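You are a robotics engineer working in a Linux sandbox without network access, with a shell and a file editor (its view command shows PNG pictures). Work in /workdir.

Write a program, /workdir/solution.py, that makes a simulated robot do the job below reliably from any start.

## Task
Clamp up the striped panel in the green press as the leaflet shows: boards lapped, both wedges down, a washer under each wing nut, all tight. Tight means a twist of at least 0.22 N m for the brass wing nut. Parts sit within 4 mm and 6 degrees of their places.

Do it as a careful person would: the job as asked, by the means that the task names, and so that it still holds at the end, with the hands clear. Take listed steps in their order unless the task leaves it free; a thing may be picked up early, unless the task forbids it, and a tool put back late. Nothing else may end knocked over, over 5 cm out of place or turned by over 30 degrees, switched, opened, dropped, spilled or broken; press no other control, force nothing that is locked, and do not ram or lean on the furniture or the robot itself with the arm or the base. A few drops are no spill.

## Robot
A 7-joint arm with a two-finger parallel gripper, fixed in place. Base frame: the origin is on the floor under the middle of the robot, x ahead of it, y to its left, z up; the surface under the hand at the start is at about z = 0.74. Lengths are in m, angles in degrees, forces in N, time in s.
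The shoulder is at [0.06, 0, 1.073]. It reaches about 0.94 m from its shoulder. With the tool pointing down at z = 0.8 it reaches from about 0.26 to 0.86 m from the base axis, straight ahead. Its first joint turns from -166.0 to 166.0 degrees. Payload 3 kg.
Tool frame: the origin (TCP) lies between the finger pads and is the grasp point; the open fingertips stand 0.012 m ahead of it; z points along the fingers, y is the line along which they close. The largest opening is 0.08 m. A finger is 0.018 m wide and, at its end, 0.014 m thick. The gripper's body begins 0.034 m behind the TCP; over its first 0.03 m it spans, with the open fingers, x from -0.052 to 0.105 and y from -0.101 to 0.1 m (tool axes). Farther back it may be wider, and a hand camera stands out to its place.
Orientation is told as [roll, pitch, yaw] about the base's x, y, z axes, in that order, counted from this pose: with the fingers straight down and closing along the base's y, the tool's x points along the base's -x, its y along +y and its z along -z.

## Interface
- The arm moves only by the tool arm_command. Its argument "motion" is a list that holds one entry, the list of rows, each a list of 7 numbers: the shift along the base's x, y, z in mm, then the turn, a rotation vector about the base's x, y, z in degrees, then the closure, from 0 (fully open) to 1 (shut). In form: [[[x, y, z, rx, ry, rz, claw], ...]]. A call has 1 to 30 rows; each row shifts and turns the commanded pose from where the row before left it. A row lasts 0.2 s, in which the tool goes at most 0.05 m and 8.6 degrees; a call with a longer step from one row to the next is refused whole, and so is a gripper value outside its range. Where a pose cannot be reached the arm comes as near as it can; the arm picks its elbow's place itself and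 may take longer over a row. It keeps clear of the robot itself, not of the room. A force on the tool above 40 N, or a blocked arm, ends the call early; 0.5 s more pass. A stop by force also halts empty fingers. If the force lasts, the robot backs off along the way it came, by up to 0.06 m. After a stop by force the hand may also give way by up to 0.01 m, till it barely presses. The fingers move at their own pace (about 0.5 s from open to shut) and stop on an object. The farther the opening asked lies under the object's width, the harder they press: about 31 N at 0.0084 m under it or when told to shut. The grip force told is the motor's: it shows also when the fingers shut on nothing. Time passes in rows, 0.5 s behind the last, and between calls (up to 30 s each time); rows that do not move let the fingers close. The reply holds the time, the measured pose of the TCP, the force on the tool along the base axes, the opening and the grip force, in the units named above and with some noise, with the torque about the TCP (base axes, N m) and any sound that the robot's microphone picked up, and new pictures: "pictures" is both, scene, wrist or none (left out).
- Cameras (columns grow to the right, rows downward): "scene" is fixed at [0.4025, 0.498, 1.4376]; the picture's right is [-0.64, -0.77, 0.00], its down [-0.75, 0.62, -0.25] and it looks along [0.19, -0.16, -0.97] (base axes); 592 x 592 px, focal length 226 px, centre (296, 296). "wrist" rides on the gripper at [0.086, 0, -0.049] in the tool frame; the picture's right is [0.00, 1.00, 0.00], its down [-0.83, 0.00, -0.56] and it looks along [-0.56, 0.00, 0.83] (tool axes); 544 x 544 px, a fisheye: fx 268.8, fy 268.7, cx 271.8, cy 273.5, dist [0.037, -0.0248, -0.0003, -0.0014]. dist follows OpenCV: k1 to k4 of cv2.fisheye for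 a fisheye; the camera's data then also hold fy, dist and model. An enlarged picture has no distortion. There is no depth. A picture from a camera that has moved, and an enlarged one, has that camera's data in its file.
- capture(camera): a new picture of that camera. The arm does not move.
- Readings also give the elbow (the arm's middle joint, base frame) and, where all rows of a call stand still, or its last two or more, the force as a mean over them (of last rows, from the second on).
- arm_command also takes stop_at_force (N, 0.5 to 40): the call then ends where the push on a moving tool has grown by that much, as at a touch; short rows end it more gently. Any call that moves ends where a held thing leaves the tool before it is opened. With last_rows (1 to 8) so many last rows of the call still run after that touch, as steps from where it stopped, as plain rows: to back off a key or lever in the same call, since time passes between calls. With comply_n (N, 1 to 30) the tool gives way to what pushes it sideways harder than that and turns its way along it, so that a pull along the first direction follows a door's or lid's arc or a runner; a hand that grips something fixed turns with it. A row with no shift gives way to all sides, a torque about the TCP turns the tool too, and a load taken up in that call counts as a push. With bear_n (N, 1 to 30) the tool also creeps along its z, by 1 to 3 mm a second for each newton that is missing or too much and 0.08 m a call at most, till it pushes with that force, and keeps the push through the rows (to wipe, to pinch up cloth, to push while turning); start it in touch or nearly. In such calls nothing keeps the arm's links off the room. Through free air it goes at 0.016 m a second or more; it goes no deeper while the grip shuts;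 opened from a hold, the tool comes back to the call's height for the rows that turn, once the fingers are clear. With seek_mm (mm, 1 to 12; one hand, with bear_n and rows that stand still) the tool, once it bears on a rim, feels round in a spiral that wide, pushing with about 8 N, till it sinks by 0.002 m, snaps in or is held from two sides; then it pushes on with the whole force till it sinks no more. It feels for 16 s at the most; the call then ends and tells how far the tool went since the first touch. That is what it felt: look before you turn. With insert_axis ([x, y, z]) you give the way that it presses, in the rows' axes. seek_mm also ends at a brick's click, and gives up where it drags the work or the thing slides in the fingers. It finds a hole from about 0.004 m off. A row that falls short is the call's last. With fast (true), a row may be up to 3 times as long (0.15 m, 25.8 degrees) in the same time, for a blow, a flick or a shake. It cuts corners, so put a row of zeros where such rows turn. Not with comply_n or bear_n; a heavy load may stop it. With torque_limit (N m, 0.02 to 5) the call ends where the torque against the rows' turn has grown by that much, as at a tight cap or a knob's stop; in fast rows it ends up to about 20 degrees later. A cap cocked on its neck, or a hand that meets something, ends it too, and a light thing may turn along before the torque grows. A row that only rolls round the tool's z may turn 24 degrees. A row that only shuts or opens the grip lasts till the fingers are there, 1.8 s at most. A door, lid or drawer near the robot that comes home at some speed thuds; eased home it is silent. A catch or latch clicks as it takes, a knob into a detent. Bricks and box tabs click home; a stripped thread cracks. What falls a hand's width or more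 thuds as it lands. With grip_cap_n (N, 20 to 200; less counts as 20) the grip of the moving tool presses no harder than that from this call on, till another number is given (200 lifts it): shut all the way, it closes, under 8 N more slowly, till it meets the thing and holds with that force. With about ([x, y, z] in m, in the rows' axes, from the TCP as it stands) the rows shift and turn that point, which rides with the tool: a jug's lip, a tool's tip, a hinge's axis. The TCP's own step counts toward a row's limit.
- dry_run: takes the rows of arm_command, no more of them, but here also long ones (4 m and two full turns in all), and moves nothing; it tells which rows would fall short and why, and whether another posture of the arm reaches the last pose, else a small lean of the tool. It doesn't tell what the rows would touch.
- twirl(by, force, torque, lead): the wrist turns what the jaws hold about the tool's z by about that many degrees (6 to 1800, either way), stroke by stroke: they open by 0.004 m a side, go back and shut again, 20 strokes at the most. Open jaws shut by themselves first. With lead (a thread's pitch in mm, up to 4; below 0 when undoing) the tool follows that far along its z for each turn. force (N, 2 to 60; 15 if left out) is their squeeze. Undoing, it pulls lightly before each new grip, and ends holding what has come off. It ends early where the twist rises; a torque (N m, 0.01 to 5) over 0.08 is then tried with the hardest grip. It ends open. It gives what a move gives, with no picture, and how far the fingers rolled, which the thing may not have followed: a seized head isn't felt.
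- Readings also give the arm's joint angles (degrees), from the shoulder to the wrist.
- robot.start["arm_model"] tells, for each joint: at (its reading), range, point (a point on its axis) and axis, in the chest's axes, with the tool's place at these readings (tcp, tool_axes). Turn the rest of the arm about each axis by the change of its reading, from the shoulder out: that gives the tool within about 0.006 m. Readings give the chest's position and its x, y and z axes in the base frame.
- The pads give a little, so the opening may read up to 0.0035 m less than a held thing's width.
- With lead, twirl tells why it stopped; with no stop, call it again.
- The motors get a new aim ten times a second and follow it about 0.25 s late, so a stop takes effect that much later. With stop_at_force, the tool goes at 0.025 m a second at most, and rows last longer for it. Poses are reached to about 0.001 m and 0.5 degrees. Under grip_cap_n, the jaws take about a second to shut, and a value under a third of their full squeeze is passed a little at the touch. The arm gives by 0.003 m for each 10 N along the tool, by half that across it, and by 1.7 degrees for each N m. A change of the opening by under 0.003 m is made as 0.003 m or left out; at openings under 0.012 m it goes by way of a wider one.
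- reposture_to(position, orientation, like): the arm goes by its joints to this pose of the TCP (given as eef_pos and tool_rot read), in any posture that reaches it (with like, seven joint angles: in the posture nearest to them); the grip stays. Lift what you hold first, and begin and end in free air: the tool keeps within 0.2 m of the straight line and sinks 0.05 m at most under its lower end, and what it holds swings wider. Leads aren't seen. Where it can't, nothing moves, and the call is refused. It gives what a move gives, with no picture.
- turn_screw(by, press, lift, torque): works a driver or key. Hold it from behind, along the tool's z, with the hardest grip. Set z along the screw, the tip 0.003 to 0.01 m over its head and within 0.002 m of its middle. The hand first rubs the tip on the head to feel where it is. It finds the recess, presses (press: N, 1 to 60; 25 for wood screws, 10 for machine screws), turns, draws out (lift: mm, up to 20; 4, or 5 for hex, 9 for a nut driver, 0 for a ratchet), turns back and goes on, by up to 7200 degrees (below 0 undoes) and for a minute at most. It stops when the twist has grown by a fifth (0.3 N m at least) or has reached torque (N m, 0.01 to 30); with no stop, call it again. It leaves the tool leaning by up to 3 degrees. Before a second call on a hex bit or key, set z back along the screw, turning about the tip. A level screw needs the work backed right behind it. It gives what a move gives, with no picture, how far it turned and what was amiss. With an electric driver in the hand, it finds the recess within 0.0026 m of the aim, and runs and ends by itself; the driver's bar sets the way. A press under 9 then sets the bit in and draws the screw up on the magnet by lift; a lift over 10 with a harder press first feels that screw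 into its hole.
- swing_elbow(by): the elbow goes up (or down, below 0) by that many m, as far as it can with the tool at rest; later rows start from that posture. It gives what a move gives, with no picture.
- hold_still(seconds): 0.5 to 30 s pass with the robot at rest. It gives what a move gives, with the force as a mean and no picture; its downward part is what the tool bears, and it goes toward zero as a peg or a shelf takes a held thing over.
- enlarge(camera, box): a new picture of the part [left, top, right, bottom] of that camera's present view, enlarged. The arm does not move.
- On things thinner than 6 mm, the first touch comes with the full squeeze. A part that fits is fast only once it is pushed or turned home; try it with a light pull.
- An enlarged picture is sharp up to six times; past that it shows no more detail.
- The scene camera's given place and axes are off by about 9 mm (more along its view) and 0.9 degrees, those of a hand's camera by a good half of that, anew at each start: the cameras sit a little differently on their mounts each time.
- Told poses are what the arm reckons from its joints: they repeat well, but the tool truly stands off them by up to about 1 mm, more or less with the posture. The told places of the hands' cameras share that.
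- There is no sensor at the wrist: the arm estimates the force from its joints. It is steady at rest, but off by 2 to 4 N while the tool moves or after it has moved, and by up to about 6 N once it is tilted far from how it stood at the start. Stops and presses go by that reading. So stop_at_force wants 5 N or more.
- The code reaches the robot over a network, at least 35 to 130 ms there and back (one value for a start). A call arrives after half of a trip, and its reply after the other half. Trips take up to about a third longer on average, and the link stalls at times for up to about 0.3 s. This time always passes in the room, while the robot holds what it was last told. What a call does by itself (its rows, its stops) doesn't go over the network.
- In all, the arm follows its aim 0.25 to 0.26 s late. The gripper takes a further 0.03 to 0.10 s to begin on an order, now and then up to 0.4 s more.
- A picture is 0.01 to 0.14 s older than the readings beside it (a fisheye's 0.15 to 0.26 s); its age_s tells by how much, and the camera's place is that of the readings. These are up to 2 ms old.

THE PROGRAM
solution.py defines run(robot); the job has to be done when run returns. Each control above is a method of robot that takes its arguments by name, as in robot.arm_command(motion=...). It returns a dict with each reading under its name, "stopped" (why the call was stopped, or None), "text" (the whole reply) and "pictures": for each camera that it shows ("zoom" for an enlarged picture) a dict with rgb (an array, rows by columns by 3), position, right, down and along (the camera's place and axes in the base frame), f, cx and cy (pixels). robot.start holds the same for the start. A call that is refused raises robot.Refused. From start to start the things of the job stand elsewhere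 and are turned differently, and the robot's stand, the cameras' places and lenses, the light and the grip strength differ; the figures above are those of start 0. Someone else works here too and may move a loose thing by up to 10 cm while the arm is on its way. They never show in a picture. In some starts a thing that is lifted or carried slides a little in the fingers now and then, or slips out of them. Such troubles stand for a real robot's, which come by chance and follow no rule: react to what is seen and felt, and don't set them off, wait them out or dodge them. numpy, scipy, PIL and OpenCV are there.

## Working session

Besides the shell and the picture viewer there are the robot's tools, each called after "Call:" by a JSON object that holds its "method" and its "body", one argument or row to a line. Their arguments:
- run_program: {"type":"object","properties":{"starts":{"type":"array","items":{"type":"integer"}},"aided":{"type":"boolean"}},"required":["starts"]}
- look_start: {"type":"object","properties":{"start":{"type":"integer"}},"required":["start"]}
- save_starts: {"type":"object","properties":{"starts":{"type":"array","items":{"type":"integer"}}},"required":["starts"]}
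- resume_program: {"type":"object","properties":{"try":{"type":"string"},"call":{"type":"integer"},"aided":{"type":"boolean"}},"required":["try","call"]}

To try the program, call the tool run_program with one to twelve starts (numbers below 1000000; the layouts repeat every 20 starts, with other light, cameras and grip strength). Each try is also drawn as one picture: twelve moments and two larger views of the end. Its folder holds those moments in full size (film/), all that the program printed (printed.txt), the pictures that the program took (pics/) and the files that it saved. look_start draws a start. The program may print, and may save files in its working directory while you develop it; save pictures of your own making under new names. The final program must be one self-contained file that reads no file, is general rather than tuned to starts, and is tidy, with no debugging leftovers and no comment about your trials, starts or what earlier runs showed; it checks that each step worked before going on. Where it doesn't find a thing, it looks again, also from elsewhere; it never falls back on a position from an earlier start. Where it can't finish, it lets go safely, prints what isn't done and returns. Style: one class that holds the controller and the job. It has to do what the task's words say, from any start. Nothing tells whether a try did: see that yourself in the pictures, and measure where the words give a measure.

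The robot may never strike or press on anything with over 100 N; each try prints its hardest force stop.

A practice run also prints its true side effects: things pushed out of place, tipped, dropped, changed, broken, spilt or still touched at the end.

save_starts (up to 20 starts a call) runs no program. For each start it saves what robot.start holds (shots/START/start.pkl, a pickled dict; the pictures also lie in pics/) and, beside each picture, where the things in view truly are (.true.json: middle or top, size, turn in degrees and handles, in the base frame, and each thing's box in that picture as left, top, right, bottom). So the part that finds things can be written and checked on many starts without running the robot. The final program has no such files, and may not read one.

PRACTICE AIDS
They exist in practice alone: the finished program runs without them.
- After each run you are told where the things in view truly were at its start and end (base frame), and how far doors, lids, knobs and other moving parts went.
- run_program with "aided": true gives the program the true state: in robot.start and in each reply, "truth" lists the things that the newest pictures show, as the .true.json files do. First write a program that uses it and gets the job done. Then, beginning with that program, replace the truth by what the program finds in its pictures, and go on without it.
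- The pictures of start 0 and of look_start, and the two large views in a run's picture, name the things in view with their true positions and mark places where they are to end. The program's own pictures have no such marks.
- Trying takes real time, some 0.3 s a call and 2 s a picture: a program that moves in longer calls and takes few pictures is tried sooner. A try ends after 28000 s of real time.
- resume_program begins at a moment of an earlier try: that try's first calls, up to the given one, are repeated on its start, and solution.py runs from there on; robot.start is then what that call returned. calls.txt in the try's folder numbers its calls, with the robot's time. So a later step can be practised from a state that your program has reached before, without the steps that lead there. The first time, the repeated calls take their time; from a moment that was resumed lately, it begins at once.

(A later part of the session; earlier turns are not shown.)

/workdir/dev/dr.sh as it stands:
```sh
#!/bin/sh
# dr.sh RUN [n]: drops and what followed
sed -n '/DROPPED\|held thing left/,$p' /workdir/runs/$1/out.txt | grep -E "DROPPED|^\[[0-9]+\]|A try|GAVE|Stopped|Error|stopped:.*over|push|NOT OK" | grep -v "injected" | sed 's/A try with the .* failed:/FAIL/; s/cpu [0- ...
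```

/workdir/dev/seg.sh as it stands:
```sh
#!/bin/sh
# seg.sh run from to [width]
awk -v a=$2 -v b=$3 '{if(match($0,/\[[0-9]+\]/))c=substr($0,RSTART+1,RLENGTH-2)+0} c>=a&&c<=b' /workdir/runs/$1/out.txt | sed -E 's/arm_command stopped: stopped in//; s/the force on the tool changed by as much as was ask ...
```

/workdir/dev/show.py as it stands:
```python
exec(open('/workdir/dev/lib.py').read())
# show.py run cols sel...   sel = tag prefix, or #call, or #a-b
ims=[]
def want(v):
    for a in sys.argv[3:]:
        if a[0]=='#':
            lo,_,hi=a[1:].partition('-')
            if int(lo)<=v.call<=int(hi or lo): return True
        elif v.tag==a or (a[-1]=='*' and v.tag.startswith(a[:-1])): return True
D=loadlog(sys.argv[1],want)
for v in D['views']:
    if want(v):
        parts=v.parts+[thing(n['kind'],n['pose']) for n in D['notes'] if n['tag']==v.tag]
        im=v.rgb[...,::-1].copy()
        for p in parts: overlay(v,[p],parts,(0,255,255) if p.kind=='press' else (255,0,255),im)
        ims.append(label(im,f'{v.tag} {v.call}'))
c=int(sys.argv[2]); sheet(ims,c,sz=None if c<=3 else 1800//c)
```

Call:
{"method": "run_program", "body": {
  "starts": [0,2,4,10,14,1,3,5,7,9,11,15]
}}

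```text
start 0: the program ran to its end; ended at 2161 s after 1495 calls; force stops 0; side effects: none; picture: runs/041_start0/film.png
truly, at the start (base frame, m): walnut edge board middle [0.543, 0.47, 0.755], turned -82.0 degrees; pale lapped board middle [0.517, 0.66, 0.755], turned -82.0 degrees; walnut lapped board middle [0.288, 0.632, 0.755], turned -1.0 degrees; pale lapped board middle [0.534, 0.534, 0.755], turned -82.0 degrees; walnut lapped board middle [0.525, 0.597, 0.755], turned -82.0 degrees; pale edge board middle [0.398, 0.583, 0.755], turned 8.0 degrees; beech wedge middle [0.335, 0.464, 0.774], turned -123.0 degrees; beech wedge middle [0.321, 0.414, 0.774], turned 31.0 degrees; oak caul middle [0.536, 0.021, 0.756], turned 2.0 degrees; thick washer middle [0.564, -0.184, 0.758], turned -88.0 degrees; oak caul middle [0.538, -0.027, 0.756], turned 2.0 degrees; thick washer middle [0.604, -0.182, 0.758], turned -88.0 degrees; oak caul middle [0.54, -0.075, 0.756], turned 2.0 degrees; thick washer middle [0.643, -0.18, 0.758], turned -88.0 degrees; oak caul middle [0.542, -0.123, 0.756], turned 2.0 degrees; thick washer middle [0.683, -0.179, 0.758], turned -88.0 degrees
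truly, at the end (base frame, m): walnut edge board middle [0.501, 0.332, 0.783], turned -87.0 degrees; pale lapped board middle [0.505, 0.243, 0.783], turned -87.0 degrees; walnut lapped board middle [0.503, 0.272, 0.783], turned -87.0 degrees; pale lapped board middle [0.502, 0.302, 0.783], turned -87.0 degrees; walnut lapped board middle [0.507, 0.213, 0.783], turned -87.0 degrees; pale edge board middle [0.509, 0.182, 0.786], turned 93.0 degrees; beech wedge middle [0.531, 0.152, 0.786], turned 93.0 degrees; beech wedge middle [0.488, 0.15, 0.786], turned -87.0 degrees; oak caul middle [0.448, 0.245, 0.768], turned 93.0 degrees; thick washer middle [0.564, -0.184, 0.758], turned -88.0 degrees; oak caul middle [0.537, 0.001, 0.756], turned 2.0 degrees; thick washer middle [0.604, -0.182, 0.758], turned -88.0 degrees; oak caul middle [0.56, 0.251, 0.768], turned 93.0 degrees; thick washer middle [0.643, -0.18, 0.758], turned -88.0 degrees; oak caul middle [0.541, -0.083, 0.759], turned 12.0 degrees; thick washer middle [0.683, -0.179, 0.758], turned -88.0 degrees
/workdir/runs/041_start0 0
failed tries 18 | [1494] caul44 caul  [248.44  19.41  -3.67] [ 0.2  0.  89.3] sup 0.75  cpu 0.6  | == call 1495 t=2161 cpu=219 real=4792 end

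start 2: the program ran to its end; ended at 1365 s after 855 calls; force stops 0; side effects: none; picture: runs/041_start2/film.png
truly, at the start (base frame, m): walnut edge board middle [0.514, 0.323, 0.755], turned -85.0 degrees; pale lapped board middle [0.556, 0.524, 0.755], turned 111.0 degrees; walnut lapped board middle [0.305, 0.437, 0.755], turned 5.0 degrees; pale lapped board middle [0.607, 0.395, 0.754], turned -83.0 degrees; walnut lapped board middle [0.503, 0.451, 0.755], turned -85.0 degrees; pale edge board middle [0.36, 0.474, 0.755], turned -170.0 degrees; beech wedge middle [0.375, 0.297, 0.774], turned -174.0 degrees; beech wedge middle [0.403, 0.352, 0.774], turned -68.0 degrees; oak caul middle [0.471, -0.118, 0.756], turned 4.0 degrees; thick washer middle [0.503, -0.323, 0.758], turned -86.0 degrees; oak caul middle [0.474, -0.166, 0.756], turned 4.0 degrees; thick washer middle [0.543, -0.32, 0.758], turned -86.0 degrees; oak caul middle [0.477, -0.214, 0.756], turned 4.0 degrees; thick washer middle [0.582, -0.318, 0.758], turned -86.0 degrees; oak caul middle [0.48, -0.262, 0.756], turned 4.0 degrees; thick washer middle [0.622, -0.315, 0.758], turned -86.0 degrees
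truly, at the end (base frame, m): walnut edge board middle [0.462, 0.18, 0.783], turned -87.0 degrees; pale lapped board middle [0.464, 0.15, 0.783], turned -87.0 degrees; walnut lapped board middle [0.465, 0.12, 0.783], turned -87.0 degrees; pale lapped board middle [0.468, 0.091, 0.783], turned -87.0 degrees; walnut lapped board middle [0.469, 0.061, 0.783], turned -87.0 degrees; pale edge board middle [0.471, 0.03, 0.783], turned -87.0 degrees; beech wedge middle [0.451, -0.002, 0.786], turned 94.0 degrees; beech wedge middle [0.495, 0.001, 0.786], turned 93.0 degrees; oak caul middle [0.41, 0.093, 0.768], turned -86.0 degrees; thick washer middle [0.503, -0.323, 0.758], turned -86.0 degrees; oak caul middle [0.523, 0.101, 0.768], turned 93.0 degrees; thick washer middle [0.543, -0.32, 0.758], turned -86.0 degrees; oak caul middle [0.523, 0.1, 0.798], turned 93.0 degrees; thick washer middle [0.582, -0.318, 0.758], turned -86.0 degrees; oak caul middle [0.41, 0.092, 0.798], turned 94.0 degrees; thick washer middle [0.622, -0.315, 0.758], turned -86.0 degrees
/workdir/runs/041_start2 2
failed tries 11 | The panel is clamped up. | == call 855 t=1365 cpu=214 real=2980 end

start 4: the program ran to its end; ended at 799 s after 425 calls; force stops 0; side effects: none; picture: runs/041_start4/film.png
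truly, at the start (base frame, m): walnut edge board middle [0.482, 0.423, 0.755], turned -83.0 degrees; pale lapped board middle [0.519, 0.643, 0.755], turned -66.0 degrees; walnut lapped board middle [0.238, 0.578, 0.755], turned 155.0 degrees; pale lapped board middle [0.474, 0.487, 0.755], turned -83.0 degrees; walnut lapped board middle [0.466, 0.55, 0.755], turned -83.0 degrees; pale edge board middle [0.338, 0.538, 0.755], turned 7.0 degrees; beech wedge middle [0.391, 0.628, 0.774], turned -60.0 degrees; beech wedge middle [0.246, 0.377, 0.774], turned -2.0 degrees; oak caul middle [0.398, -0.024, 0.756], turned 6.0 degrees; thick washer middle [0.439, -0.226, 0.758], turned -84.0 degrees; oak caul middle [0.403, -0.071, 0.756], turned 6.0 degrees; thick washer middle [0.479, -0.222, 0.758], turned -84.0 degrees; oak caul middle [0.408, -0.119, 0.756], turned 6.0 degrees; thick washer middle [0.518, -0.218, 0.758], turned -84.0 degrees; oak caul middle [0.413, -0.167, 0.756], turned 6.0 degrees; thick washer middle [0.557, -0.214, 0.758], turned -84.0 degrees
truly, at the end (base frame, m): walnut edge board middle [0.456, 0.36, 0.747], turned -85.0 degrees; pale lapped board middle [0.519, 0.643, 0.755], turned -66.0 degrees; walnut lapped board middle [0.238, 0.578, 0.755], turned 155.0 degrees; pale lapped board middle [0.474, 0.487, 0.755], turned -83.0 degrees; walnut lapped board middle [0.466, 0.55, 0.755], turned -83.0 degrees; pale edge board middle [0.338, 0.538, 0.755], turned 7.0 degrees; beech wedge middle [0.391, 0.628, 0.774], turned -60.0 degrees; beech wedge middle [0.246, 0.377, 0.774], turned -2.0 degrees; oak caul middle [0.398, -0.024, 0.756], turned 6.0 degrees; thick washer middle [0.439, -0.226, 0.758], turned -84.0 degrees; oak caul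 middle [0.366, 0.177, 0.768], turned 93.0 degrees; thick washer middle [0.479, -0.222, 0.758], turned -84.0 degrees; oak caul middle [0.479, 0.182, 0.768], turned 93.0 degrees; thick washer middle [0.518, -0.218, 0.758], turned -84.0 degrees; oak caul middle [0.413, -0.167, 0.756], turned 6.0 degrees; thick washer middle [0.557, -0.214, 0.758], turned -84.0 degrees
/workdir/runs/041_start4 4
failed tries 6 | Stopped because every try with the first board failed. Not done: the boards, the wedges, the upper cauls. | == call 425 t=799 cpu=183 real=1768 end

start 10: the program ran to its end; ended at 1968 s after 1154 calls; force stops 0; side effects: none; picture: runs/041_start10/film.png
truly, at the start (base frame, m): walnut edge board middle [0.219, 0.621, 0.755], turned -45.0 degrees; pale lapped board middle [0.049, 0.78, 0.751], turned -44.0 degrees; walnut lapped board middle [-0.034, 0.549, 0.755], turned -163.0 degrees; pale lapped board middle [0.174, 0.667, 0.755], turned -45.0 degrees; walnut lapped board middle [0.129, 0.712, 0.755], turned -45.0 degrees; pale edge board middle [0.035, 0.625, 0.755], turned 45.0 degrees; beech wedge middle [0.075, 0.503, 0.774], turned -112.0 degrees; beech wedge middle [0.068, 0.445, 0.774], turned -13.0 degrees; oak caul middle [0.476, 0.267, 0.756], turned 43.0 degrees; thick washer middle [0.631, 0.13, 0.758], turned -47.0 degrees; oak caul middle [0.508, 0.232, 0.756], turned 43.0 degrees; thick washer middle [0.66, 0.157, 0.758], turned -47.0 degrees; oak caul middle [0.541, 0.197, 0.756], turned 43.0 degrees; thick washer middle [0.689, 0.185, 0.758], turned -47.0 degrees; oak caul middle [0.574, 0.162, 0.756], turned 43.0 degrees; thick washer middle [0.718, 0.212, 0.758], turned -47.0 degrees
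truly, at the end (base frame, m): walnut edge board middle [0.27, 0.486, 0.783], turned -44.0 degrees; pale lapped board middle [0.335, 0.425, 0.783], turned -44.0 degrees; walnut lapped board middle [0.313, 0.445, 0.783], turned -44.0 degrees; pale lapped board middle [0.292, 0.466, 0.783], turned 136.0 degrees; walnut lapped board middle [0.356, 0.404, 0.783], turned -44.0 degrees; pale edge board middle [0.377, 0.382, 0.783], turned -44.0 degrees; beech wedge middle [0.405, 0.37, 0.793], turned 132.0 degrees; beech wedge middle [0.368, 0.333, 0.794], turned 133.0 degrees; oak caul middle [0.476, 0.267, 0.756], turned 43.0 degrees; thick washer middle [0.631, 0.13, 0.758], turned -47.0 degrees; oak caul middle [0.369, 0.469, 0.768], turned 136.0 degrees; thick washer middle [0.66, 0.157, 0.758], turned -47.0 degrees; oak caul middle [0.29, 0.389, 0.768], turned 136.0 degrees; thick washer middle [0.689, 0.185, 0.758], turned -47.0 degrees; oak caul middle [0.435, 0.315, 0.787], turned 79.0 degrees; thick washer middle [0.718, 0.212, 0.758], turned -47.0 degrees
/workdir/runs/041_start10 10
failed tries 18 | Stopped because every try with the wedge failed. Not done: the wedges, the upper cauls. | == call 1154 t=1968 cpu=452 real=4247 end

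start 14: the program ran to its end; ended at 864 s after 532 calls; force stops 0; side effects: none; picture: runs/041_start14/film.png
truly, at the start (base frame, m): walnut edge board middle [0.499, 0.424, 0.755], turned -82.0 degrees; pale lapped board middle [0.473, 0.614, 0.755], turned -82.0 degrees; walnut lapped board middle [0.285, 0.529, 0.755], turned 8.0 degrees; pale lapped board middle [0.49, 0.487, 0.755], turned -82.0 degrees; walnut lapped board middle [0.482, 0.551, 0.755], turned -82.0 degrees; pale edge board middle [0.354, 0.538, 0.755], turned 8.0 degrees; beech wedge middle [0.329, 0.406, 0.774], turned 130.0 degrees; beech wedge middle [0.279, 0.415, 0.774], turned -168.0 degrees; oak caul middle [0.486, 0.0, 0.756], turned 8.0 degrees; thick washer middle [0.536, -0.201, 0.758], turned -82.0 degrees; oak caul middle [0.493, -0.047, 0.756], turned 8.0 degrees; thick washer middle [0.575, -0.195, 0.758], turned -82.0 degrees; oak caul middle [0.5, -0.095, 0.756], turned 8.0 degrees; thick washer middle [0.614, -0.189, 0.758], turned -82.0 degrees; oak caul middle [0.507, -0.142, 0.756], turned 8.0 degrees; thick washer middle [0.653, -0.184, 0.758], turned -82.0 degrees
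truly, at the end (base frame, m): walnut edge board middle [0.452, 0.28, 0.783], turned -81.0 degrees; pale lapped board middle [0.457, 0.249, 0.783], turned 98.0 degrees; walnut lapped board middle [0.461, 0.219, 0.783], turned -82.0 degrees; pale lapped board middle [0.466, 0.189, 0.783], turned -82.0 degrees; walnut lapped board middle [0.475, 0.379, 0.747], turned -82.0 degrees; pale edge board middle [0.354, 0.538, 0.755], turned 8.0 degrees; beech wedge middle [0.329, 0.406, 0.774], turned 130.0 degrees; beech wedge middle [0.279, 0.415, 0.774], turned -168.0 degrees; oak caul middle [0.486, 0.0, 0.756], turned 8.0 degrees; thick washer middle [0.536, -0.201, 0.758], turned -82.0 degrees; oak caul middle [0.495, -0.047, 0.756], turned 8.0 degrees; thick washer middle [0.575, -0.195, 0.758], turned -82.0 degrees; oak caul middle [0.52, 0.207, 0.768], turned 98.0 degrees; thick washer middle [0.614, -0.189, 0.758], turned -82.0 degrees; oak caul middle [0.408, 0.192, 0.768], turned 98.0 degrees; thick washer middle [0.653, -0.184, 0.758], turned -82.0 degrees
/workdir/runs/041_start14 14
failed tries 8 | Stopped because every try with the lapped board failed. Not done: the boards, the wedges, the upper cauls. | == call 532 t=864 cpu=160 real=1998 end

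start 1: the program ran to its end; ended at 1659 s after 1045 calls; force stops 0; side effects: none; picture: runs/041_start1/film.png
truly, at the start (base frame, m): walnut edge board middle [0.494, 0.459, 0.755], turned -85.0 degrees; pale lapped board middle [0.479, 0.651, 0.755], turned -85.0 degrees; walnut lapped board middle [0.272, 0.636, 0.755], turned 3.0 degrees; pale lapped board middle [0.489, 0.523, 0.755], turned -85.0 degrees; walnut lapped board middle [0.484, 0.587, 0.755], turned -85.0 degrees; pale edge board middle [0.351, 0.614, 0.755], turned 4.0 degrees; beech wedge middle [0.382, 0.427, 0.774], turned -24.0 degrees; beech wedge middle [0.3, 0.362, 0.752], turned -104.0 degrees; oak caul middle [0.461, 0.021, 0.756], turned 6.0 degrees; thick washer middle [0.479, -0.196, 0.758], turned -86.0 degrees; oak caul middle [0.539, -0.025, 0.756], turned 3.0 degrees; thick washer middle [0.518, -0.193, 0.758], turned -86.0 degrees; oak caul middle [0.451, -0.088, 0.756], turned 4.0 degrees; thick washer middle [0.558, -0.191, 0.758], turned -86.0 degrees; oak caul middle [0.455, -0.136, 0.756], turned 4.0 degrees; thick washer middle [0.597, -0.188, 0.758], turned -86.0 degrees
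truly, at the end (base frame, m): walnut edge board middle [0.442, 0.304, 0.783], turned -85.0 degrees; pale lapped board middle [0.45, 0.215, 0.783], turned -85.0 degrees; walnut lapped board middle [0.453, 0.185, 0.783], turned -85.0 degrees; pale lapped board middle [0.445, 0.275, 0.783], turned -85.0 degrees; walnut lapped board middle [0.448, 0.245, 0.783], turned -85.0 degrees; pale edge board middle [0.455, 0.155, 0.783], turned -85.0 degrees; beech wedge middle [0.435, 0.123, 0.786], turned -86.0 degrees; beech wedge middle [0.479, 0.126, 0.786], turned 95.0 degrees; oak caul middle [0.393, 0.216, 0.798], turned -85.0 degrees; thick washer middle [0.404, 0.085, 0.808], turned -81.0 degrees; oak caul middle [0.394, 0.216, 0.768], turned 95.0 degrees; thick washer middle [0.515, 0.059, 0.742], turned 115.0 degrees; oak caul middle [0.505, 0.227, 0.768], turned 95.0 degrees; thick washer middle [0.516, 0.095, 0.808], turned -96.0 degrees; oak caul middle [0.505, 0.227, 0.798], turned 95.0 degrees; thick washer middle [0.493, 0.358, 0.808], turned 26.0 degrees
/workdir/runs/041_start1 1
failed tries 12 | Stopped because every try with the washer failed. Not done: the washers, the wing nuts. | == call 1045 t=1659 cpu=171 real=3605 end

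start 3: the program ran to its end; ended at 931 s after 576 calls; force stops 0; side effects: none; picture: runs/041_start3/film.png
truly, at the start (base frame, m): walnut edge board middle [0.525, 0.332, 0.755], turned -87.0 degrees; pale lapped board middle [0.506, 0.557, 0.754], turned 97.0 degrees; walnut lapped board middle [0.286, 0.435, 0.755], turned 15.0 degrees; pale lapped board middle [0.521, 0.396, 0.755], turned -87.0 degrees; walnut lapped board middle [0.518, 0.46, 0.755], turned -87.0 degrees; pale edge board middle [0.39, 0.456, 0.755], turned 3.0 degrees; beech wedge middle [0.397, 0.328, 0.774], turned -87.0 degrees; beech wedge middle [0.358, 0.316, 0.774], turned 115.0 degrees; oak caul middle [0.5, -0.11, 0.756], turned 4.0 degrees; thick washer middle [0.534, -0.314, 0.758], turned -86.0 degrees; oak caul middle [0.503, -0.158, 0.756], turned 4.0 degrees; thick washer middle [0.574, -0.311, 0.758], turned -86.0 degrees; oak caul middle [0.507, -0.206, 0.756], turned 4.0 degrees; thick washer middle [0.613, -0.308, 0.758], turned -86.0 degrees; oak caul middle [0.51, -0.254, 0.756], turned 4.0 degrees; thick washer middle [0.652, -0.306, 0.758], turned -86.0 degrees
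truly, at the end (base frame, m): walnut edge board middle [0.469, 0.2, 0.783], turned -84.0 degrees; pale lapped board middle [0.479, 0.108, 0.783], turned -84.0 degrees; walnut lapped board middle [0.476, 0.138, 0.783], turned -84.0 degrees; pale lapped board middle [0.473, 0.169, 0.783], turned -84.0 degrees; walnut lapped board middle [0.505, 0.295, 0.753], turned -87.0 degrees; pale edge board middle [0.389, 0.457, 0.755], turned 3.0 degrees; beech wedge middle [0.438, 0.365, 0.759], turned 0.0 degrees; beech wedge middle [0.358, 0.316, 0.774], turned 115.0 degrees; oak caul middle [0.5, -0.11, 0.756], turned 4.0 degrees; thick washer middle [0.534, -0.314, 0.758], turned -86.0 degrees; oak caul middle [0.533, 0.123, 0.768], turned 95.0 degrees; thick washer middle [0.574, -0.311, 0.758], turned -86.0 degrees; oak caul middle [0.507, -0.206, 0.756], turned 4.0 degrees; thick washer middle [0.613, -0.308, 0.758], turned -86.0 degrees; oak caul middle [0.422, 0.112, 0.768], turned 95.0 degrees; thick washer middle [0.652, -0.306, 0.758], turned -86.0 degrees
/workdir/runs/041_start3 3
failed tries 6 | Stopped because every try with the lapped board failed. Not done: the boards, the wedges, the upper cauls, the washers, the wing nuts. | == call 576 t=931 cpu=132 real=2099 end

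start 5: the program ran to its end; ended at 613 s after 409 calls; force stops 0; side effects: none; picture: runs/041_start5/film.png
truly, at the start (base frame, m): walnut edge board middle [0.56, 0.465, 0.755], turned -87.0 degrees; pale lapped board middle [0.55, 0.657, 0.755], turned -87.0 degrees; walnut lapped board middle [0.301, 0.561, 0.75], turned 3.0 degrees; pale lapped board middle [0.557, 0.529, 0.755], turned -87.0 degrees; walnut lapped board middle [0.553, 0.593, 0.755], turned -87.0 degrees; pale edge board middle [0.419, 0.564, 0.755], turned -9.0 degrees; beech wedge middle [0.446, 0.433, 0.774], turned -27.0 degrees; beech wedge middle [0.347, 0.436, 0.774], turned -154.0 degrees; oak caul middle [0.456, -0.003, 0.756], turned 1.0 degrees; thick washer middle [0.478, -0.208, 0.758], turned -89.0 degrees; oak caul middle [0.456, -0.051, 0.756], turned 1.0 degrees; thick washer middle [0.517, -0.208, 0.758], turned -89.0 degrees; oak caul middle [0.457, -0.099, 0.756], turned 1.0 degrees; thick washer middle [0.557, -0.208, 0.758], turned -89.0 degrees; oak caul middle [0.457, -0.147, 0.756], turned 1.0 degrees; thick washer middle [0.596, -0.207, 0.758], turned -89.0 degrees
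truly, at the end (base frame, m): walnut edge board middle [0.485, 0.3, 0.783], turned -91.0 degrees; pale lapped board middle [0.482, 0.208, 0.783], turned -92.0 degrees; walnut lapped board middle [0.301, 0.561, 0.75], turned 3.0 degrees; pale lapped board middle [0.484, 0.269, 0.783], turned -91.0 degrees; walnut lapped board middle [0.484, 0.239, 0.783], turned -92.0 degrees; pale edge board middle [0.419, 0.564, 0.755], turned -9.0 degrees; beech wedge middle [0.446, 0.433, 0.774], turned -27.0 degrees; beech wedge middle [0.347, 0.436, 0.774], turned -154.0 degrees; oak caul middle [0.456, -0.003, 0.756], turned 1.0 degrees; thick washer middle [0.478, -0.208, 0.758], turned -89.0 degrees; oak caul middle [0.426, 0.22, 0.768], turned 88.0 degrees; thick washer middle [0.517, -0.208, 0.758], turned -89.0 degrees; oak caul middle [0.457, -0.099, 0.756], turned 1.0 degrees; thick washer middle [0.557, -0.208, 0.758], turned -89.0 degrees; oak caul middle [0.539, 0.217, 0.768], turned 88.0 degrees; thick washer middle [0.596, -0.207, 0.758], turned -89.0 degrees
/workdir/runs/041_start5 5
failed tries 4 | Stopped because every try with the lapped board failed. Not done: the boards, the wedges, the upper cauls, the washers, the wing nuts. | == call 409 t=612 cpu=60 real=1403 end

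start 7: the program ran to its end; ended at 1862 s after 1171 calls; force stops 0; side effects: none; picture: runs/041_start7/film.png
truly, at the start (base frame, m): walnut edge board middle [0.422, 0.49, 0.755], turned -77.0 degrees; pale lapped board middle [0.38, 0.678, 0.755], turned -77.0 degrees; walnut lapped board middle [0.16, 0.624, 0.755], turned -140.0 degrees; pale lapped board middle [0.408, 0.553, 0.755], turned -77.0 degrees; walnut lapped board middle [0.394, 0.615, 0.755], turned -77.0 degrees; pale edge board middle [0.268, 0.591, 0.755], turned 13.0 degrees; beech wedge middle [0.273, 0.475, 0.774], turned -117.0 degrees; beech wedge middle [0.31, 0.413, 0.762], turned -77.0 degrees; oak caul middle [0.441, 0.056, 0.756], turned 15.0 degrees; thick washer middle [0.513, -0.138, 0.758], turned -75.0 degrees; oak caul middle [0.454, 0.009, 0.756], turned 15.0 degrees; thick washer middle [0.551, -0.128, 0.758], turned -75.0 degrees; oak caul middle [0.466, -0.037, 0.756], turned 15.0 degrees; thick washer middle [0.589, -0.118, 0.758], turned -75.0 degrees; oak caul middle [0.478, -0.084, 0.756], turned 15.0 degrees; thick washer middle [0.628, -0.108, 0.758], turned -75.0 degrees
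truly, at the end (base frame, m): walnut edge board middle [0.389, 0.333, 0.783], turned -77.0 degrees; pale lapped board middle [0.409, 0.246, 0.783], turned -78.0 degrees; walnut lapped board middle [0.414, 0.216, 0.783], turned -78.0 degrees; pale lapped board middle [0.395, 0.304, 0.783], turned -78.0 degrees; walnut lapped board middle [0.403, 0.275, 0.783], turned -78.0 degrees; pale edge board middle [0.421, 0.186, 0.783], turned -77.0 degrees; beech wedge middle [0.449, 0.162, 0.786], turned 102.0 degrees; beech wedge middle [0.406, 0.152, 0.786], turned -78.0 degrees; oak caul middle [0.351, 0.24, 0.798], turned 102.0 degrees; thick washer middle [0.38, 0.111, 0.808], turned 125.0 degrees; oak caul middle [0.462, 0.265, 0.798], turned 102.0 degrees; thick washer middle [0.324, 0.369, 0.808], turned -110.0 degrees; oak caul middle [0.461, 0.264, 0.768], turned 103.0 degrees; thick washer middle [0.433, 0.394, 0.808], turned -9.0 degrees; oak caul middle [0.351, 0.239, 0.768], turned 102.0 degrees; thick washer middle [0.489, 0.135, 0.808], turned -57.0 degrees
/workdir/runs/041_start7 7
failed tries 15 | Stopped because every try with the nut failed. Not done: the wing nuts. | == call 1171 t=1862 cpu=227 real=4112 end

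start 9: the program ran to its end; ended at 1550 s after 1038 calls; force stops 0; side effects: none; picture: runs/041_start9/film.png
truly, at the start (base frame, m): walnut edge board middle [0.493, 0.465, 0.755], turned -82.0 degrees; pale lapped board middle [0.464, 0.691, 0.754], turned -61.0 degrees; walnut lapped board middle [0.278, 0.566, 0.755], turned 8.0 degrees; pale lapped board middle [0.484, 0.528, 0.755], turned -82.0 degrees; walnut lapped board middle [0.475, 0.591, 0.755], turned -82.0 degrees; pale edge board middle [0.347, 0.576, 0.755], turned 8.0 degrees; beech wedge middle [0.346, 0.435, 0.774], turned -76.0 degrees; beech wedge middle [0.262, 0.442, 0.774], turned 2.0 degrees; oak caul middle [0.526, 0.039, 0.756], turned 12.0 degrees; thick washer middle [0.588, -0.158, 0.758], turned -78.0 degrees; oak caul middle [0.536, -0.008, 0.756], turned 12.0 degrees; thick washer middle [0.627, -0.15, 0.758], turned -78.0 degrees; oak caul middle [0.546, -0.055, 0.756], turned 12.0 degrees; thick washer middle [0.665, -0.142, 0.758], turned -78.0 degrees; oak caul middle [0.556, -0.102, 0.756], turned 12.0 degrees; thick washer middle [0.704, -0.134, 0.758], turned -78.0 degrees
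truly, at the end (base frame, m): walnut edge board middle [0.472, 0.318, 0.783], turned -78.0 degrees; pale lapped board middle [0.492, 0.23, 0.783], turned -78.0 degrees; walnut lapped board middle [0.497, 0.201, 0.783], turned -78.0 degrees; pale lapped board middle [0.479, 0.288, 0.783], turned -78.0 degrees; walnut lapped board middle [0.485, 0.259, 0.783], turned -78.0 degrees; pale edge board middle [0.504, 0.17, 0.783], turned -78.0 degrees; beech wedge middle [0.532, 0.146, 0.786], turned -77.0 degrees; beech wedge middle [0.489, 0.136, 0.786], turned -78.0 degrees; oak caul middle [0.435, 0.223, 0.798], turned 103.0 degrees; thick washer middle [0.572, 0.12, 0.808], turned -55.0 degrees; oak caul middle [0.545, 0.248, 0.798], turned 102.0 degrees; thick washer middle [0.642, -0.147, 0.75], turned -56.0 degrees; oak caul middle [0.434, 0.223, 0.768], turned 102.0 degrees; thick washer middle [0.463, 0.096, 0.808], turned -143.0 degrees; oak caul middle [0.545, 0.248, 0.768], turned 103.0 degrees; thick washer middle [0.572, 0.12, 0.812], turned -65.0 degrees
/workdir/runs/041_start9 9
failed tries 12 | Stopped because every try with the washer failed. Not done: the washers, the wing nuts. | == call 1038 t=1550 cpu=157 real=3381 end

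start 11: the program ran to its end; ended at 1843 s after 1230 calls; force stops 0; side effects: none; picture: runs/041_start11/film.png
truly, at the start (base frame, m): walnut edge board middle [0.444, 0.538, 0.755], turned -87.0 degrees; pale lapped board middle [0.436, 0.729, 0.755], turned -87.0 degrees; walnut lapped board middle [0.25, 0.631, 0.755], turned 6.0 degrees; pale lapped board middle [0.441, 0.602, 0.755], turned -87.0 degrees; walnut lapped board middle [0.438, 0.666, 0.755], turned -87.0 degrees; pale edge board middle [0.31, 0.664, 0.755], turned 3.0 degrees; beech wedge middle [0.402, 0.471, 0.766], turned 168.0 degrees; beech wedge middle [0.331, 0.551, 0.774], turned -92.0 degrees; oak caul middle [0.45, 0.076, 0.756], turned 5.0 degrees; thick washer middle [0.488, -0.128, 0.758], turned -85.0 degrees; oak caul middle [0.455, 0.028, 0.756], turned 5.0 degrees; thick washer middle [0.527, -0.124, 0.758], turned -85.0 degrees; oak caul middle [0.459, -0.02, 0.756], turned 5.0 degrees; thick washer middle [0.567, -0.121, 0.758], turned -85.0 degrees; oak caul middle [0.463, -0.067, 0.756], turned 5.0 degrees; thick washer middle [0.606, -0.117, 0.758], turned -85.0 degrees
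truly, at the end (base frame, m): walnut edge board middle [0.422, 0.363, 0.783], turned -82.0 degrees; pale lapped board middle [0.435, 0.275, 0.783], turned -82.0 degrees; walnut lapped board middle [0.439, 0.245, 0.783], turned -82.0 degrees; pale lapped board middle [0.426, 0.334, 0.783], turned -82.0 degrees; walnut lapped board middle [0.431, 0.304, 0.783], turned -82.0 degrees; pale edge board middle [0.443, 0.215, 0.783], turned -82.0 degrees; beech wedge middle [0.426, 0.182, 0.786], turned -82.0 degrees; beech wedge middle [0.469, 0.188, 0.786], turned -82.0 degrees; oak caul middle [0.378, 0.273, 0.798], turned 98.0 degrees; thick washer middle [0.47, 0.42, 0.808], turned -13.0 degrees; oak caul middle [0.379, 0.272, 0.768], turned 98.0 degrees; thick washer middle [0.396, 0.143, 0.808], turned -61.0 degrees; oak caul middle [0.489, 0.289, 0.798], turned 98.0 degrees; thick washer middle [0.36, 0.404, 0.808], turned 75.0 degrees; oak caul middle [0.489, 0.289, 0.768], turned 98.0 degrees; thick washer middle [0.507, 0.159, 0.808], turned -72.0 degrees
/workdir/runs/041_start11 11
failed tries 15 | Stopped because row 1 steps farther than a row can; nothing moved. Not done: the wing nuts. | == call 1230 t=1843 cpu=180 real=3981 end

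start 15: the program ran to its end; ended at 759 s after 486 calls; force stops 0; side effects: none; picture: runs/041_start15/film.png
truly, at the start (base frame, m): walnut edge board middle [0.175, 0.647, 0.755], turned -52.0 degrees; pale lapped board middle [0.056, 0.798, 0.755], turned -52.0 degrees; walnut lapped board middle [-0.112, 0.67, 0.755], turned -145.0 degrees; pale lapped board middle [0.135, 0.698, 0.755], turned -52.0 degrees; walnut lapped board middle [0.096, 0.748, 0.755], turned -52.0 degrees; pale edge board middle [-0.007, 0.672, 0.755], turned 38.0 degrees; beech wedge middle [-0.003, 0.523, 0.774], turned 80.0 degrees; beech wedge middle [0.076, 0.492, 0.752], turned -53.0 degrees; oak caul middle [0.412, 0.273, 0.756], turned 37.0 degrees; thick washer middle [0.552, 0.121, 0.758], turned -53.0 degrees; oak caul middle [0.441, 0.235, 0.756], turned 37.0 degrees; thick washer middle [0.584, 0.145, 0.758], turned -53.0 degrees; oak caul middle [0.47, 0.197, 0.756], turned 37.0 degrees; thick washer middle [0.615, 0.169, 0.758], turned -53.0 degrees; oak caul middle [0.499, 0.158, 0.756], turned 37.0 degrees; thick washer middle [0.647, 0.193, 0.758], turned -53.0 degrees
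truly, at the end (base frame, m): walnut edge board middle [0.17, 0.657, 0.755], turned -57.0 degrees; pale lapped board middle [0.056, 0.798, 0.755], turned -52.0 degrees; walnut lapped board middle [-0.112, 0.67, 0.755], turned -145.0 degrees; pale lapped board middle [0.135, 0.698, 0.755], turned -52.0 degrees; walnut lapped board middle [0.096, 0.748, 0.755], turned -52.0 degrees; pale edge board middle [-0.007, 0.672, 0.755], turned 38.0 degrees; beech wedge middle [-0.003, 0.523, 0.774], turned 80.0 degrees; beech wedge middle [0.076, 0.492, 0.752], turned -53.0 degrees; oak caul middle [0.412, 0.273, 0.756], turned 37.0 degrees; thick washer middle [0.552, 0.121, 0.758], turned -53.0 degrees; oak caul middle [0.441, 0.235, 0.756], turned 37.0 degrees; thick washer middle [0.584, 0.145, 0.758], turned -53.0 degrees; oak caul middle [0.238, 0.408, 0.768], turned 128.0 degrees; thick washer middle [0.615, 0.169, 0.758], turned -53.0 degrees; oak caul middle [0.327, 0.477, 0.768], turned 127.0 degrees; thick washer middle [0.647, 0.193, 0.758], turned -53.0 degrees
/workdir/runs/041_start15 15
failed tries 10 | Stopped because every try with the first board failed. Not done: the boards, the wedges, the upper cauls, the washers, the wing nuts. | == call 486 t=759 cpu=87 real=1654 end
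```

```bash
cd /workdir && sed -i "s/\/DROPPED\\\\|held thing left\/,/\/DROPPED\\\\|held thing left\\\\|A try\/,/" dev/dr.sh; sed -i 's/grep -E "DROPPED|/grep -E "DROPPED|stopped:.*left the tool; the commanded pose is \\[|/' dev/dr.sh; for k in 3 5 15; do echo == $k; sh dev/dr.sh 041_start$k 34; done
```

```text
== 3
FAIL the arm was stopped on its way: stopped in row 6: the held thing left the tool; the commanded pose is now
[325] board23 last board [-448 72 -12] [ -0 1 173] s62 
[343] board24 last board [-344 -54 -4] [ 0 0 87] s81 
[349] board25 lapped board W [-335 73 -4] [ 0 0 -2] s61 
[355] board26 last board [-448 72 -12] [ -0 1 173] s61 
[379] board27 lapped board W [-335 73 -4] [ 0 0 -2] s62 
[385] board28 last board [-344 -54 -4] [ 0 0 87] s81 
[391] board29 last board [-448 72 -12] [ -0 1 173] s60 
[421] board30 lapped board W [-335 73 -4] [ 0 0 -2] s62 
[427] board31 last board [-344 -54 -4] [ 0 0 87] s81 
[433] board32 lapped board [-448 71 -11] [ -0 0 173] s68 
 [472] arm_command stopped: stopped in row 10: the held thing left the tool; the commanded pose is [0.4905, 0.
FAIL the arm was stopped on its way: stopped in row 10: the held thing left the tool; the commanded pose is no
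[483] board33 last board [-142 36 -5] [ 0 -15 -2] s31 REJECTED
[489] strays lapped board 46 
[495] board34 lapped board W [-173 44 -6] [-0 23 -2] s51 
 push lapped board [-173 44 -6] [-0 23 -2] none 
 [503] DROPPED wedge row 5 [-231 -35 134] [-179 -0 65 ]
[527] wedge35 wedge [-249 -15 0] [ 90 -0 -95] s92 
 push lapped board [-173 44 -6] [-0 23 -2] none 
FAIL there is no way to take the lapped board.
[550] board36 lapped board W [-173 44 -6] [ 0 22 -2] s53 
 push lapped board [-173 44 -6] [ 0 22 -2] none 
FAIL there is no way to take the lapped board.
[573] board37 lapped board W [-173 44 -6] [ 0 22 -2] s52 
 push lapped board [-173 44 -6] [ 0 22 -2] none 
FAIL there is no way to take the lapped board.
GAVE UP lapped board
Stopped because every try with the lapped board failed Not done: the boards, the wedges, the upper cauls, the 
== 5
FAIL the lapped board is no longer where it was.
[261] board20 lapped board [-314 34 -4] [0 0 4] s65 
[325] board21 lapped board [-343 31 -4] [ 0 0 95] s61 
 push lapped board [-337 -191 -9] [ 0 -22 94] none 
FAIL there is no way to take the lapped board.
[379] board22 lapped board W [-336 -190 -9] [ 0 -22 94] s70 
 push lapped board [-336 -190 -9] [ 0 -22 94] none 
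FAIL there is no way to take the lapped board.
[406] board23 lapped board W [-336 -190 -9] [ 0 -22 94] s70 
 push lapped board [-336 -190 -9] [ 0 -22 94] none 
FAIL there is no way to take the lapped board.
GAVE UP lapped board
Stopped because every try with the lapped board failed Not done: the boards, the wedges, the upper cauls, the 
== 15
FAIL the fingers did not close on the first board.
[225] board20 first board W [-231 39 -4] [ 0 -0 -1] s60 
FAIL the fingers did not close on the first board.
[258] board21 first board W [-227 40 -4] [ 0 0 -0 ] s59 
FAIL the fingers did not close on the first board.
[291] board22 first board W [-228 40 -5] [ 0 0 -0] s57 
FAIL the fingers did not close on the first board.
[324] board23 first board W [-238 40 -4] [ 0 -0 -2] s61 
FAIL the fingers did not close on the first board.
[357] board24 first board W [-238 40 -4] [ 0 0 -2] s59 
FAIL the fingers did not close on the first board.
[386] board25 first board W [-237 40 -4] [ 0 -0 -2] s59 
FAIL the fingers did not close on the first board.
[415] board26 first board W [-232 41 -4] [ 0 -0 -2] s59 
FAIL the fingers did not close on the first board.
[444] board27 first board W [-238 41 -4 ] [ 0 -0 -4] s60 
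FAIL the fingers did not close on the first board.
[477] board28 first board W [-238 42 -4] [ 0 0 -4] s61 
FAIL the fingers did not close on the first board.
GAVE UP first board
Stopped because every try with the first board failed Not done: the boards, the wedges, the upper cauls, the w
```

```bash
cd /workdir && grep -n "^press\|board[0-9]" runs/041_start15/out.txt | head -8 | tr -s ' ' | cut -c1-130; sh dev/seg.sh 041_start15 150 262 210 | grep -v "press moved" | head -24; python3 dev/show.py 041_start15 3 '#150-160' '#196-203' '#228-236'; echo; grep -n "board[0-9]\|plan lapped" runs/041_start5/out.txt | tr -s ' ' | cut -c1-190 | head -20
```

```text
1:press [282.37 442.38 764.62] [ -0.1 -0. -52.3] 0.83
7:[55] board4 first board W [-228.43 39.38 -4.34] [0.4 0.2 0.4] sup 0.59 cpu 2.0 
8:[61] board5 lapped board W [-356.34 38.14 -4.33] [ 0.3 -0.1 0.4] sup 0.59 cpu 2.3 
9:[67] board6 last board [-358.69 -89.78 -4.01] [ 0.1 0.1 90.4] sup 0.79 cpu 1.2 
10:[73] board7 lapped board [-292.4 38.55 -3.82] [0.4 0.1 0.4] sup 0.65 cpu 2.2 
11:[79] board8 lapped board [-420.29 37.83 -4.7 ] [0.3 0.2 0.3] sup 0.65 cpu 2.3 
12:[85] board9 lapped board W [-421.2 -173.01 -4.26] [ -0.1 0.1 -93.1] sup 0.63 cpu 2.3 
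46:[225] board20 first board W [-231.59 39.84 -4.45] [ 0.3 -0.4 -1.1] sup 0.60 cpu 2.3 
 [160] in hand [-0.16 -0.07 0.25] [-0. -0.41 -0.08] sup [0.87 0.86 0.87 0.86 0.85 0.88] open 21.0 
 [162] insert [41.83 56. 36.48] [-179.9 -0.6 -0.4] [0.4 0.7 -2. ] Tz 0.03 open 21.0
 [165] placed caul [0.52 56.06 8.9 ] [0. -0.5 179.7] sup 0.66 
== call 165 t=245 cpu=32 real=565 caul
 plan caul [308.91 -2.43 -3.54] [0.4 -0. 89.4] grip [-42. 0. 12.] [180. 0. 180.] slack 5.0 drop 15.5 risk 0.0 cost 3.9 to [0. -56. 8.3] [0. 0. 180.]
 [170] again [0.3 0.32 0.14] rot 0.2 sup 0.79
 [181] in hand [0.07 -0.15 1.2 ] [-0.02 0.34 0.1 ] sup [0.77 0.81 0.82 0.81 0.79 0.79] open 21.0 SLID
 [189] insert [42.04 -55.32 36.32] [179.9 0. 0.3] [1.8 1.2 -1.3] Tz 0.03 open 21.0
 [192] placed caul [0.05 -56.24 9.14] [0. 0.3 -179.8] sup 0.86 
== call 192 t=282 cpu=36 real=665 caul
 plan first board [-228.7 39.8 -4.34] [0.4 0.2 0.3] grip [-3.1 -25. 14.2] [180. 0. -90.] slack 5.0 drop 3.0 risk 0.8 cost 2.1 to [-82.5 0. 23.3] [0. 0. 0.]
 [195] again [0.04 -0.17 0.03] rot 0.3 sup 0.64
A try with the first board failed: the fingers did not close on the first board.
[225] board20 first board W [-231.59 39.84 -4.45] [0.3 -0.4 -1.1] sup 0.60 
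 plan first board [-231.59 39.84 -4.45] [0.3 -0.4 -1.1] grip [-3.1 -25. 14.2] [180. 0. -90.] slack 5.0 drop 3.0 risk 0.8 cost 2.1 to [-82.5 -0. 23.3] [0. 0. 0.]
 [228] again [0.09 0.04 -0.03] rot 0.3 sup 0.65
A try with the first board failed: the fingers did not close on the first board.
[258] board21 first board W [-227.83 40.28 -4.49] [0.4 0. -0. ] sup 0.59 
 plan first board [-227.83 40.28 -4.49] [0.4 0. -0. ] grip [-3.1 -25. 14.2] [180. 0. -90.] slack 5.0 drop 3.0 risk 14.8 cost 16.1 to [-82.5 0. 23.3] [0. 0. 0.]
 [261] again [0.19 -0.17 -0.03] rot 0.3 sup 0.64
A try with the first board failed: the fingers did not close on the first board.

7:[65] board4 first board W [-248.81 70.25 -4.78] [ 0.3 -0.5 4.7] sup 0.56 cpu 2.3 
8:[71] board5 last board [-343.21 -73.71 -4.43] [ 0.1 0.4 83.2] sup 0.79 cpu 1.0 
9:[77] board6 lapped board W [-376.3 59.67 -4.03] [-0.1 0.3 4.6] sup 0.55 cpu 2.0 
10:[83] board7 lapped board [-312.67 64.76 -4.45] [0.2 0.1 4.6] sup 0.63 cpu 2.2 
11:[89] board8 lapped board [-440.08 55.03 -5.34] [0.3 0.5 4.6] sup 0.73 cpu 1.1 
12:[95] board9 lapped board W [-337. -191.14 -9.35] [ 0.1 -22.3 94.3] sup 0.71 cpu 2.3 
51: plan lapped board [-312.73 64.96 -4.45] [0.2 0.1 4.6] grip [-3.1 -8. 14.2] [180. 0. -90.] slack 5.0 drop 7.5 risk 0.8 cost 2.3 to [-50.63 0. 23.3 ] [0. 0. 0.] cpu 0.2
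52: plan lapped board [-440.14 55.34 -5.34] [0.3 0.5 4.5] none cpu 0.1
55:[261] board20 lapped board [-314.71 34.78 -4.61] [0.3 0.2 4.6] sup 0.65 cpu 2.8 
56: plan lapped board [-439.98 55.05 -5.34] [0.3 0.5 4.6] none cpu 0.1
57: plan lapped board [-314.71 34.78 -4.61] [0.3 0.2 4.6] grip [-3.1 -8. 14.2] [180. 0. -90.] slack 5.0 drop 7.5 risk 0.8 cost 2.3 to [-50.63 -0. 23.3 ] [0. 0. 0.] cpu 0.2
66: plan lapped board [-376.47 59.79 -4.03] [-0.1 0.3 4.6] grip [-3.1 -8. 14.2] [180. 0. -90.] slack 5.0 drop 7.0 risk 0.8 cost 2.2 to [-19.94 0. 23.3 ] [0. 0. 0.] cpu 0.2
67: plan lapped board [-337.29 -191.03 -9.35] [ 0.1 -22.3 94.3] none cpu 0.0
76: plan lapped board [-440.35 55.28 -5.34] [0.3 0.5 4.5] none cpu 0.1
77: plan lapped board [-440.35 55.28 -5.34] [0.3 0.5 4.5] grip [ -0. -45. 10.] [180. 0. -90.] slack 5.0 drop 0.0 risk 0.1 cost 7.2 to [-342.92 31.33 -4.11] [-0. 0. 95.2] cpu 1.9
80:[325] board21 lapped board [-343.07 31.7 -4.12] [ 0.4 0.8 95.1] sup 0.61 cpu 2.5 
81: plan lapped board [-343.07 31.7 -4.12] [ 0.4 0.8 95.1] grip [-3.1 -8. 14.2] [180. 0. -90.] slack 5.0 drop 7.0 risk 0.8 cost 2.2 to [10.41 0. 23.3 ] [0. 0. 0.] cpu 0.2
90: plan lapped board [-337.35 -191.39 -9.35] [ 0.1 -22.3 94.4] none cpu 0.0
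91: plan lapped board [-337.35 -191.39 -9.35] [ 0.1 -22.3 94.4] none cpu 0.0
95:[379] board22 lapped board W [-336.79 -190.96 -9.16] [ 0.1 -22.2 94.4] sup 0.70 cpu 3.7 
```

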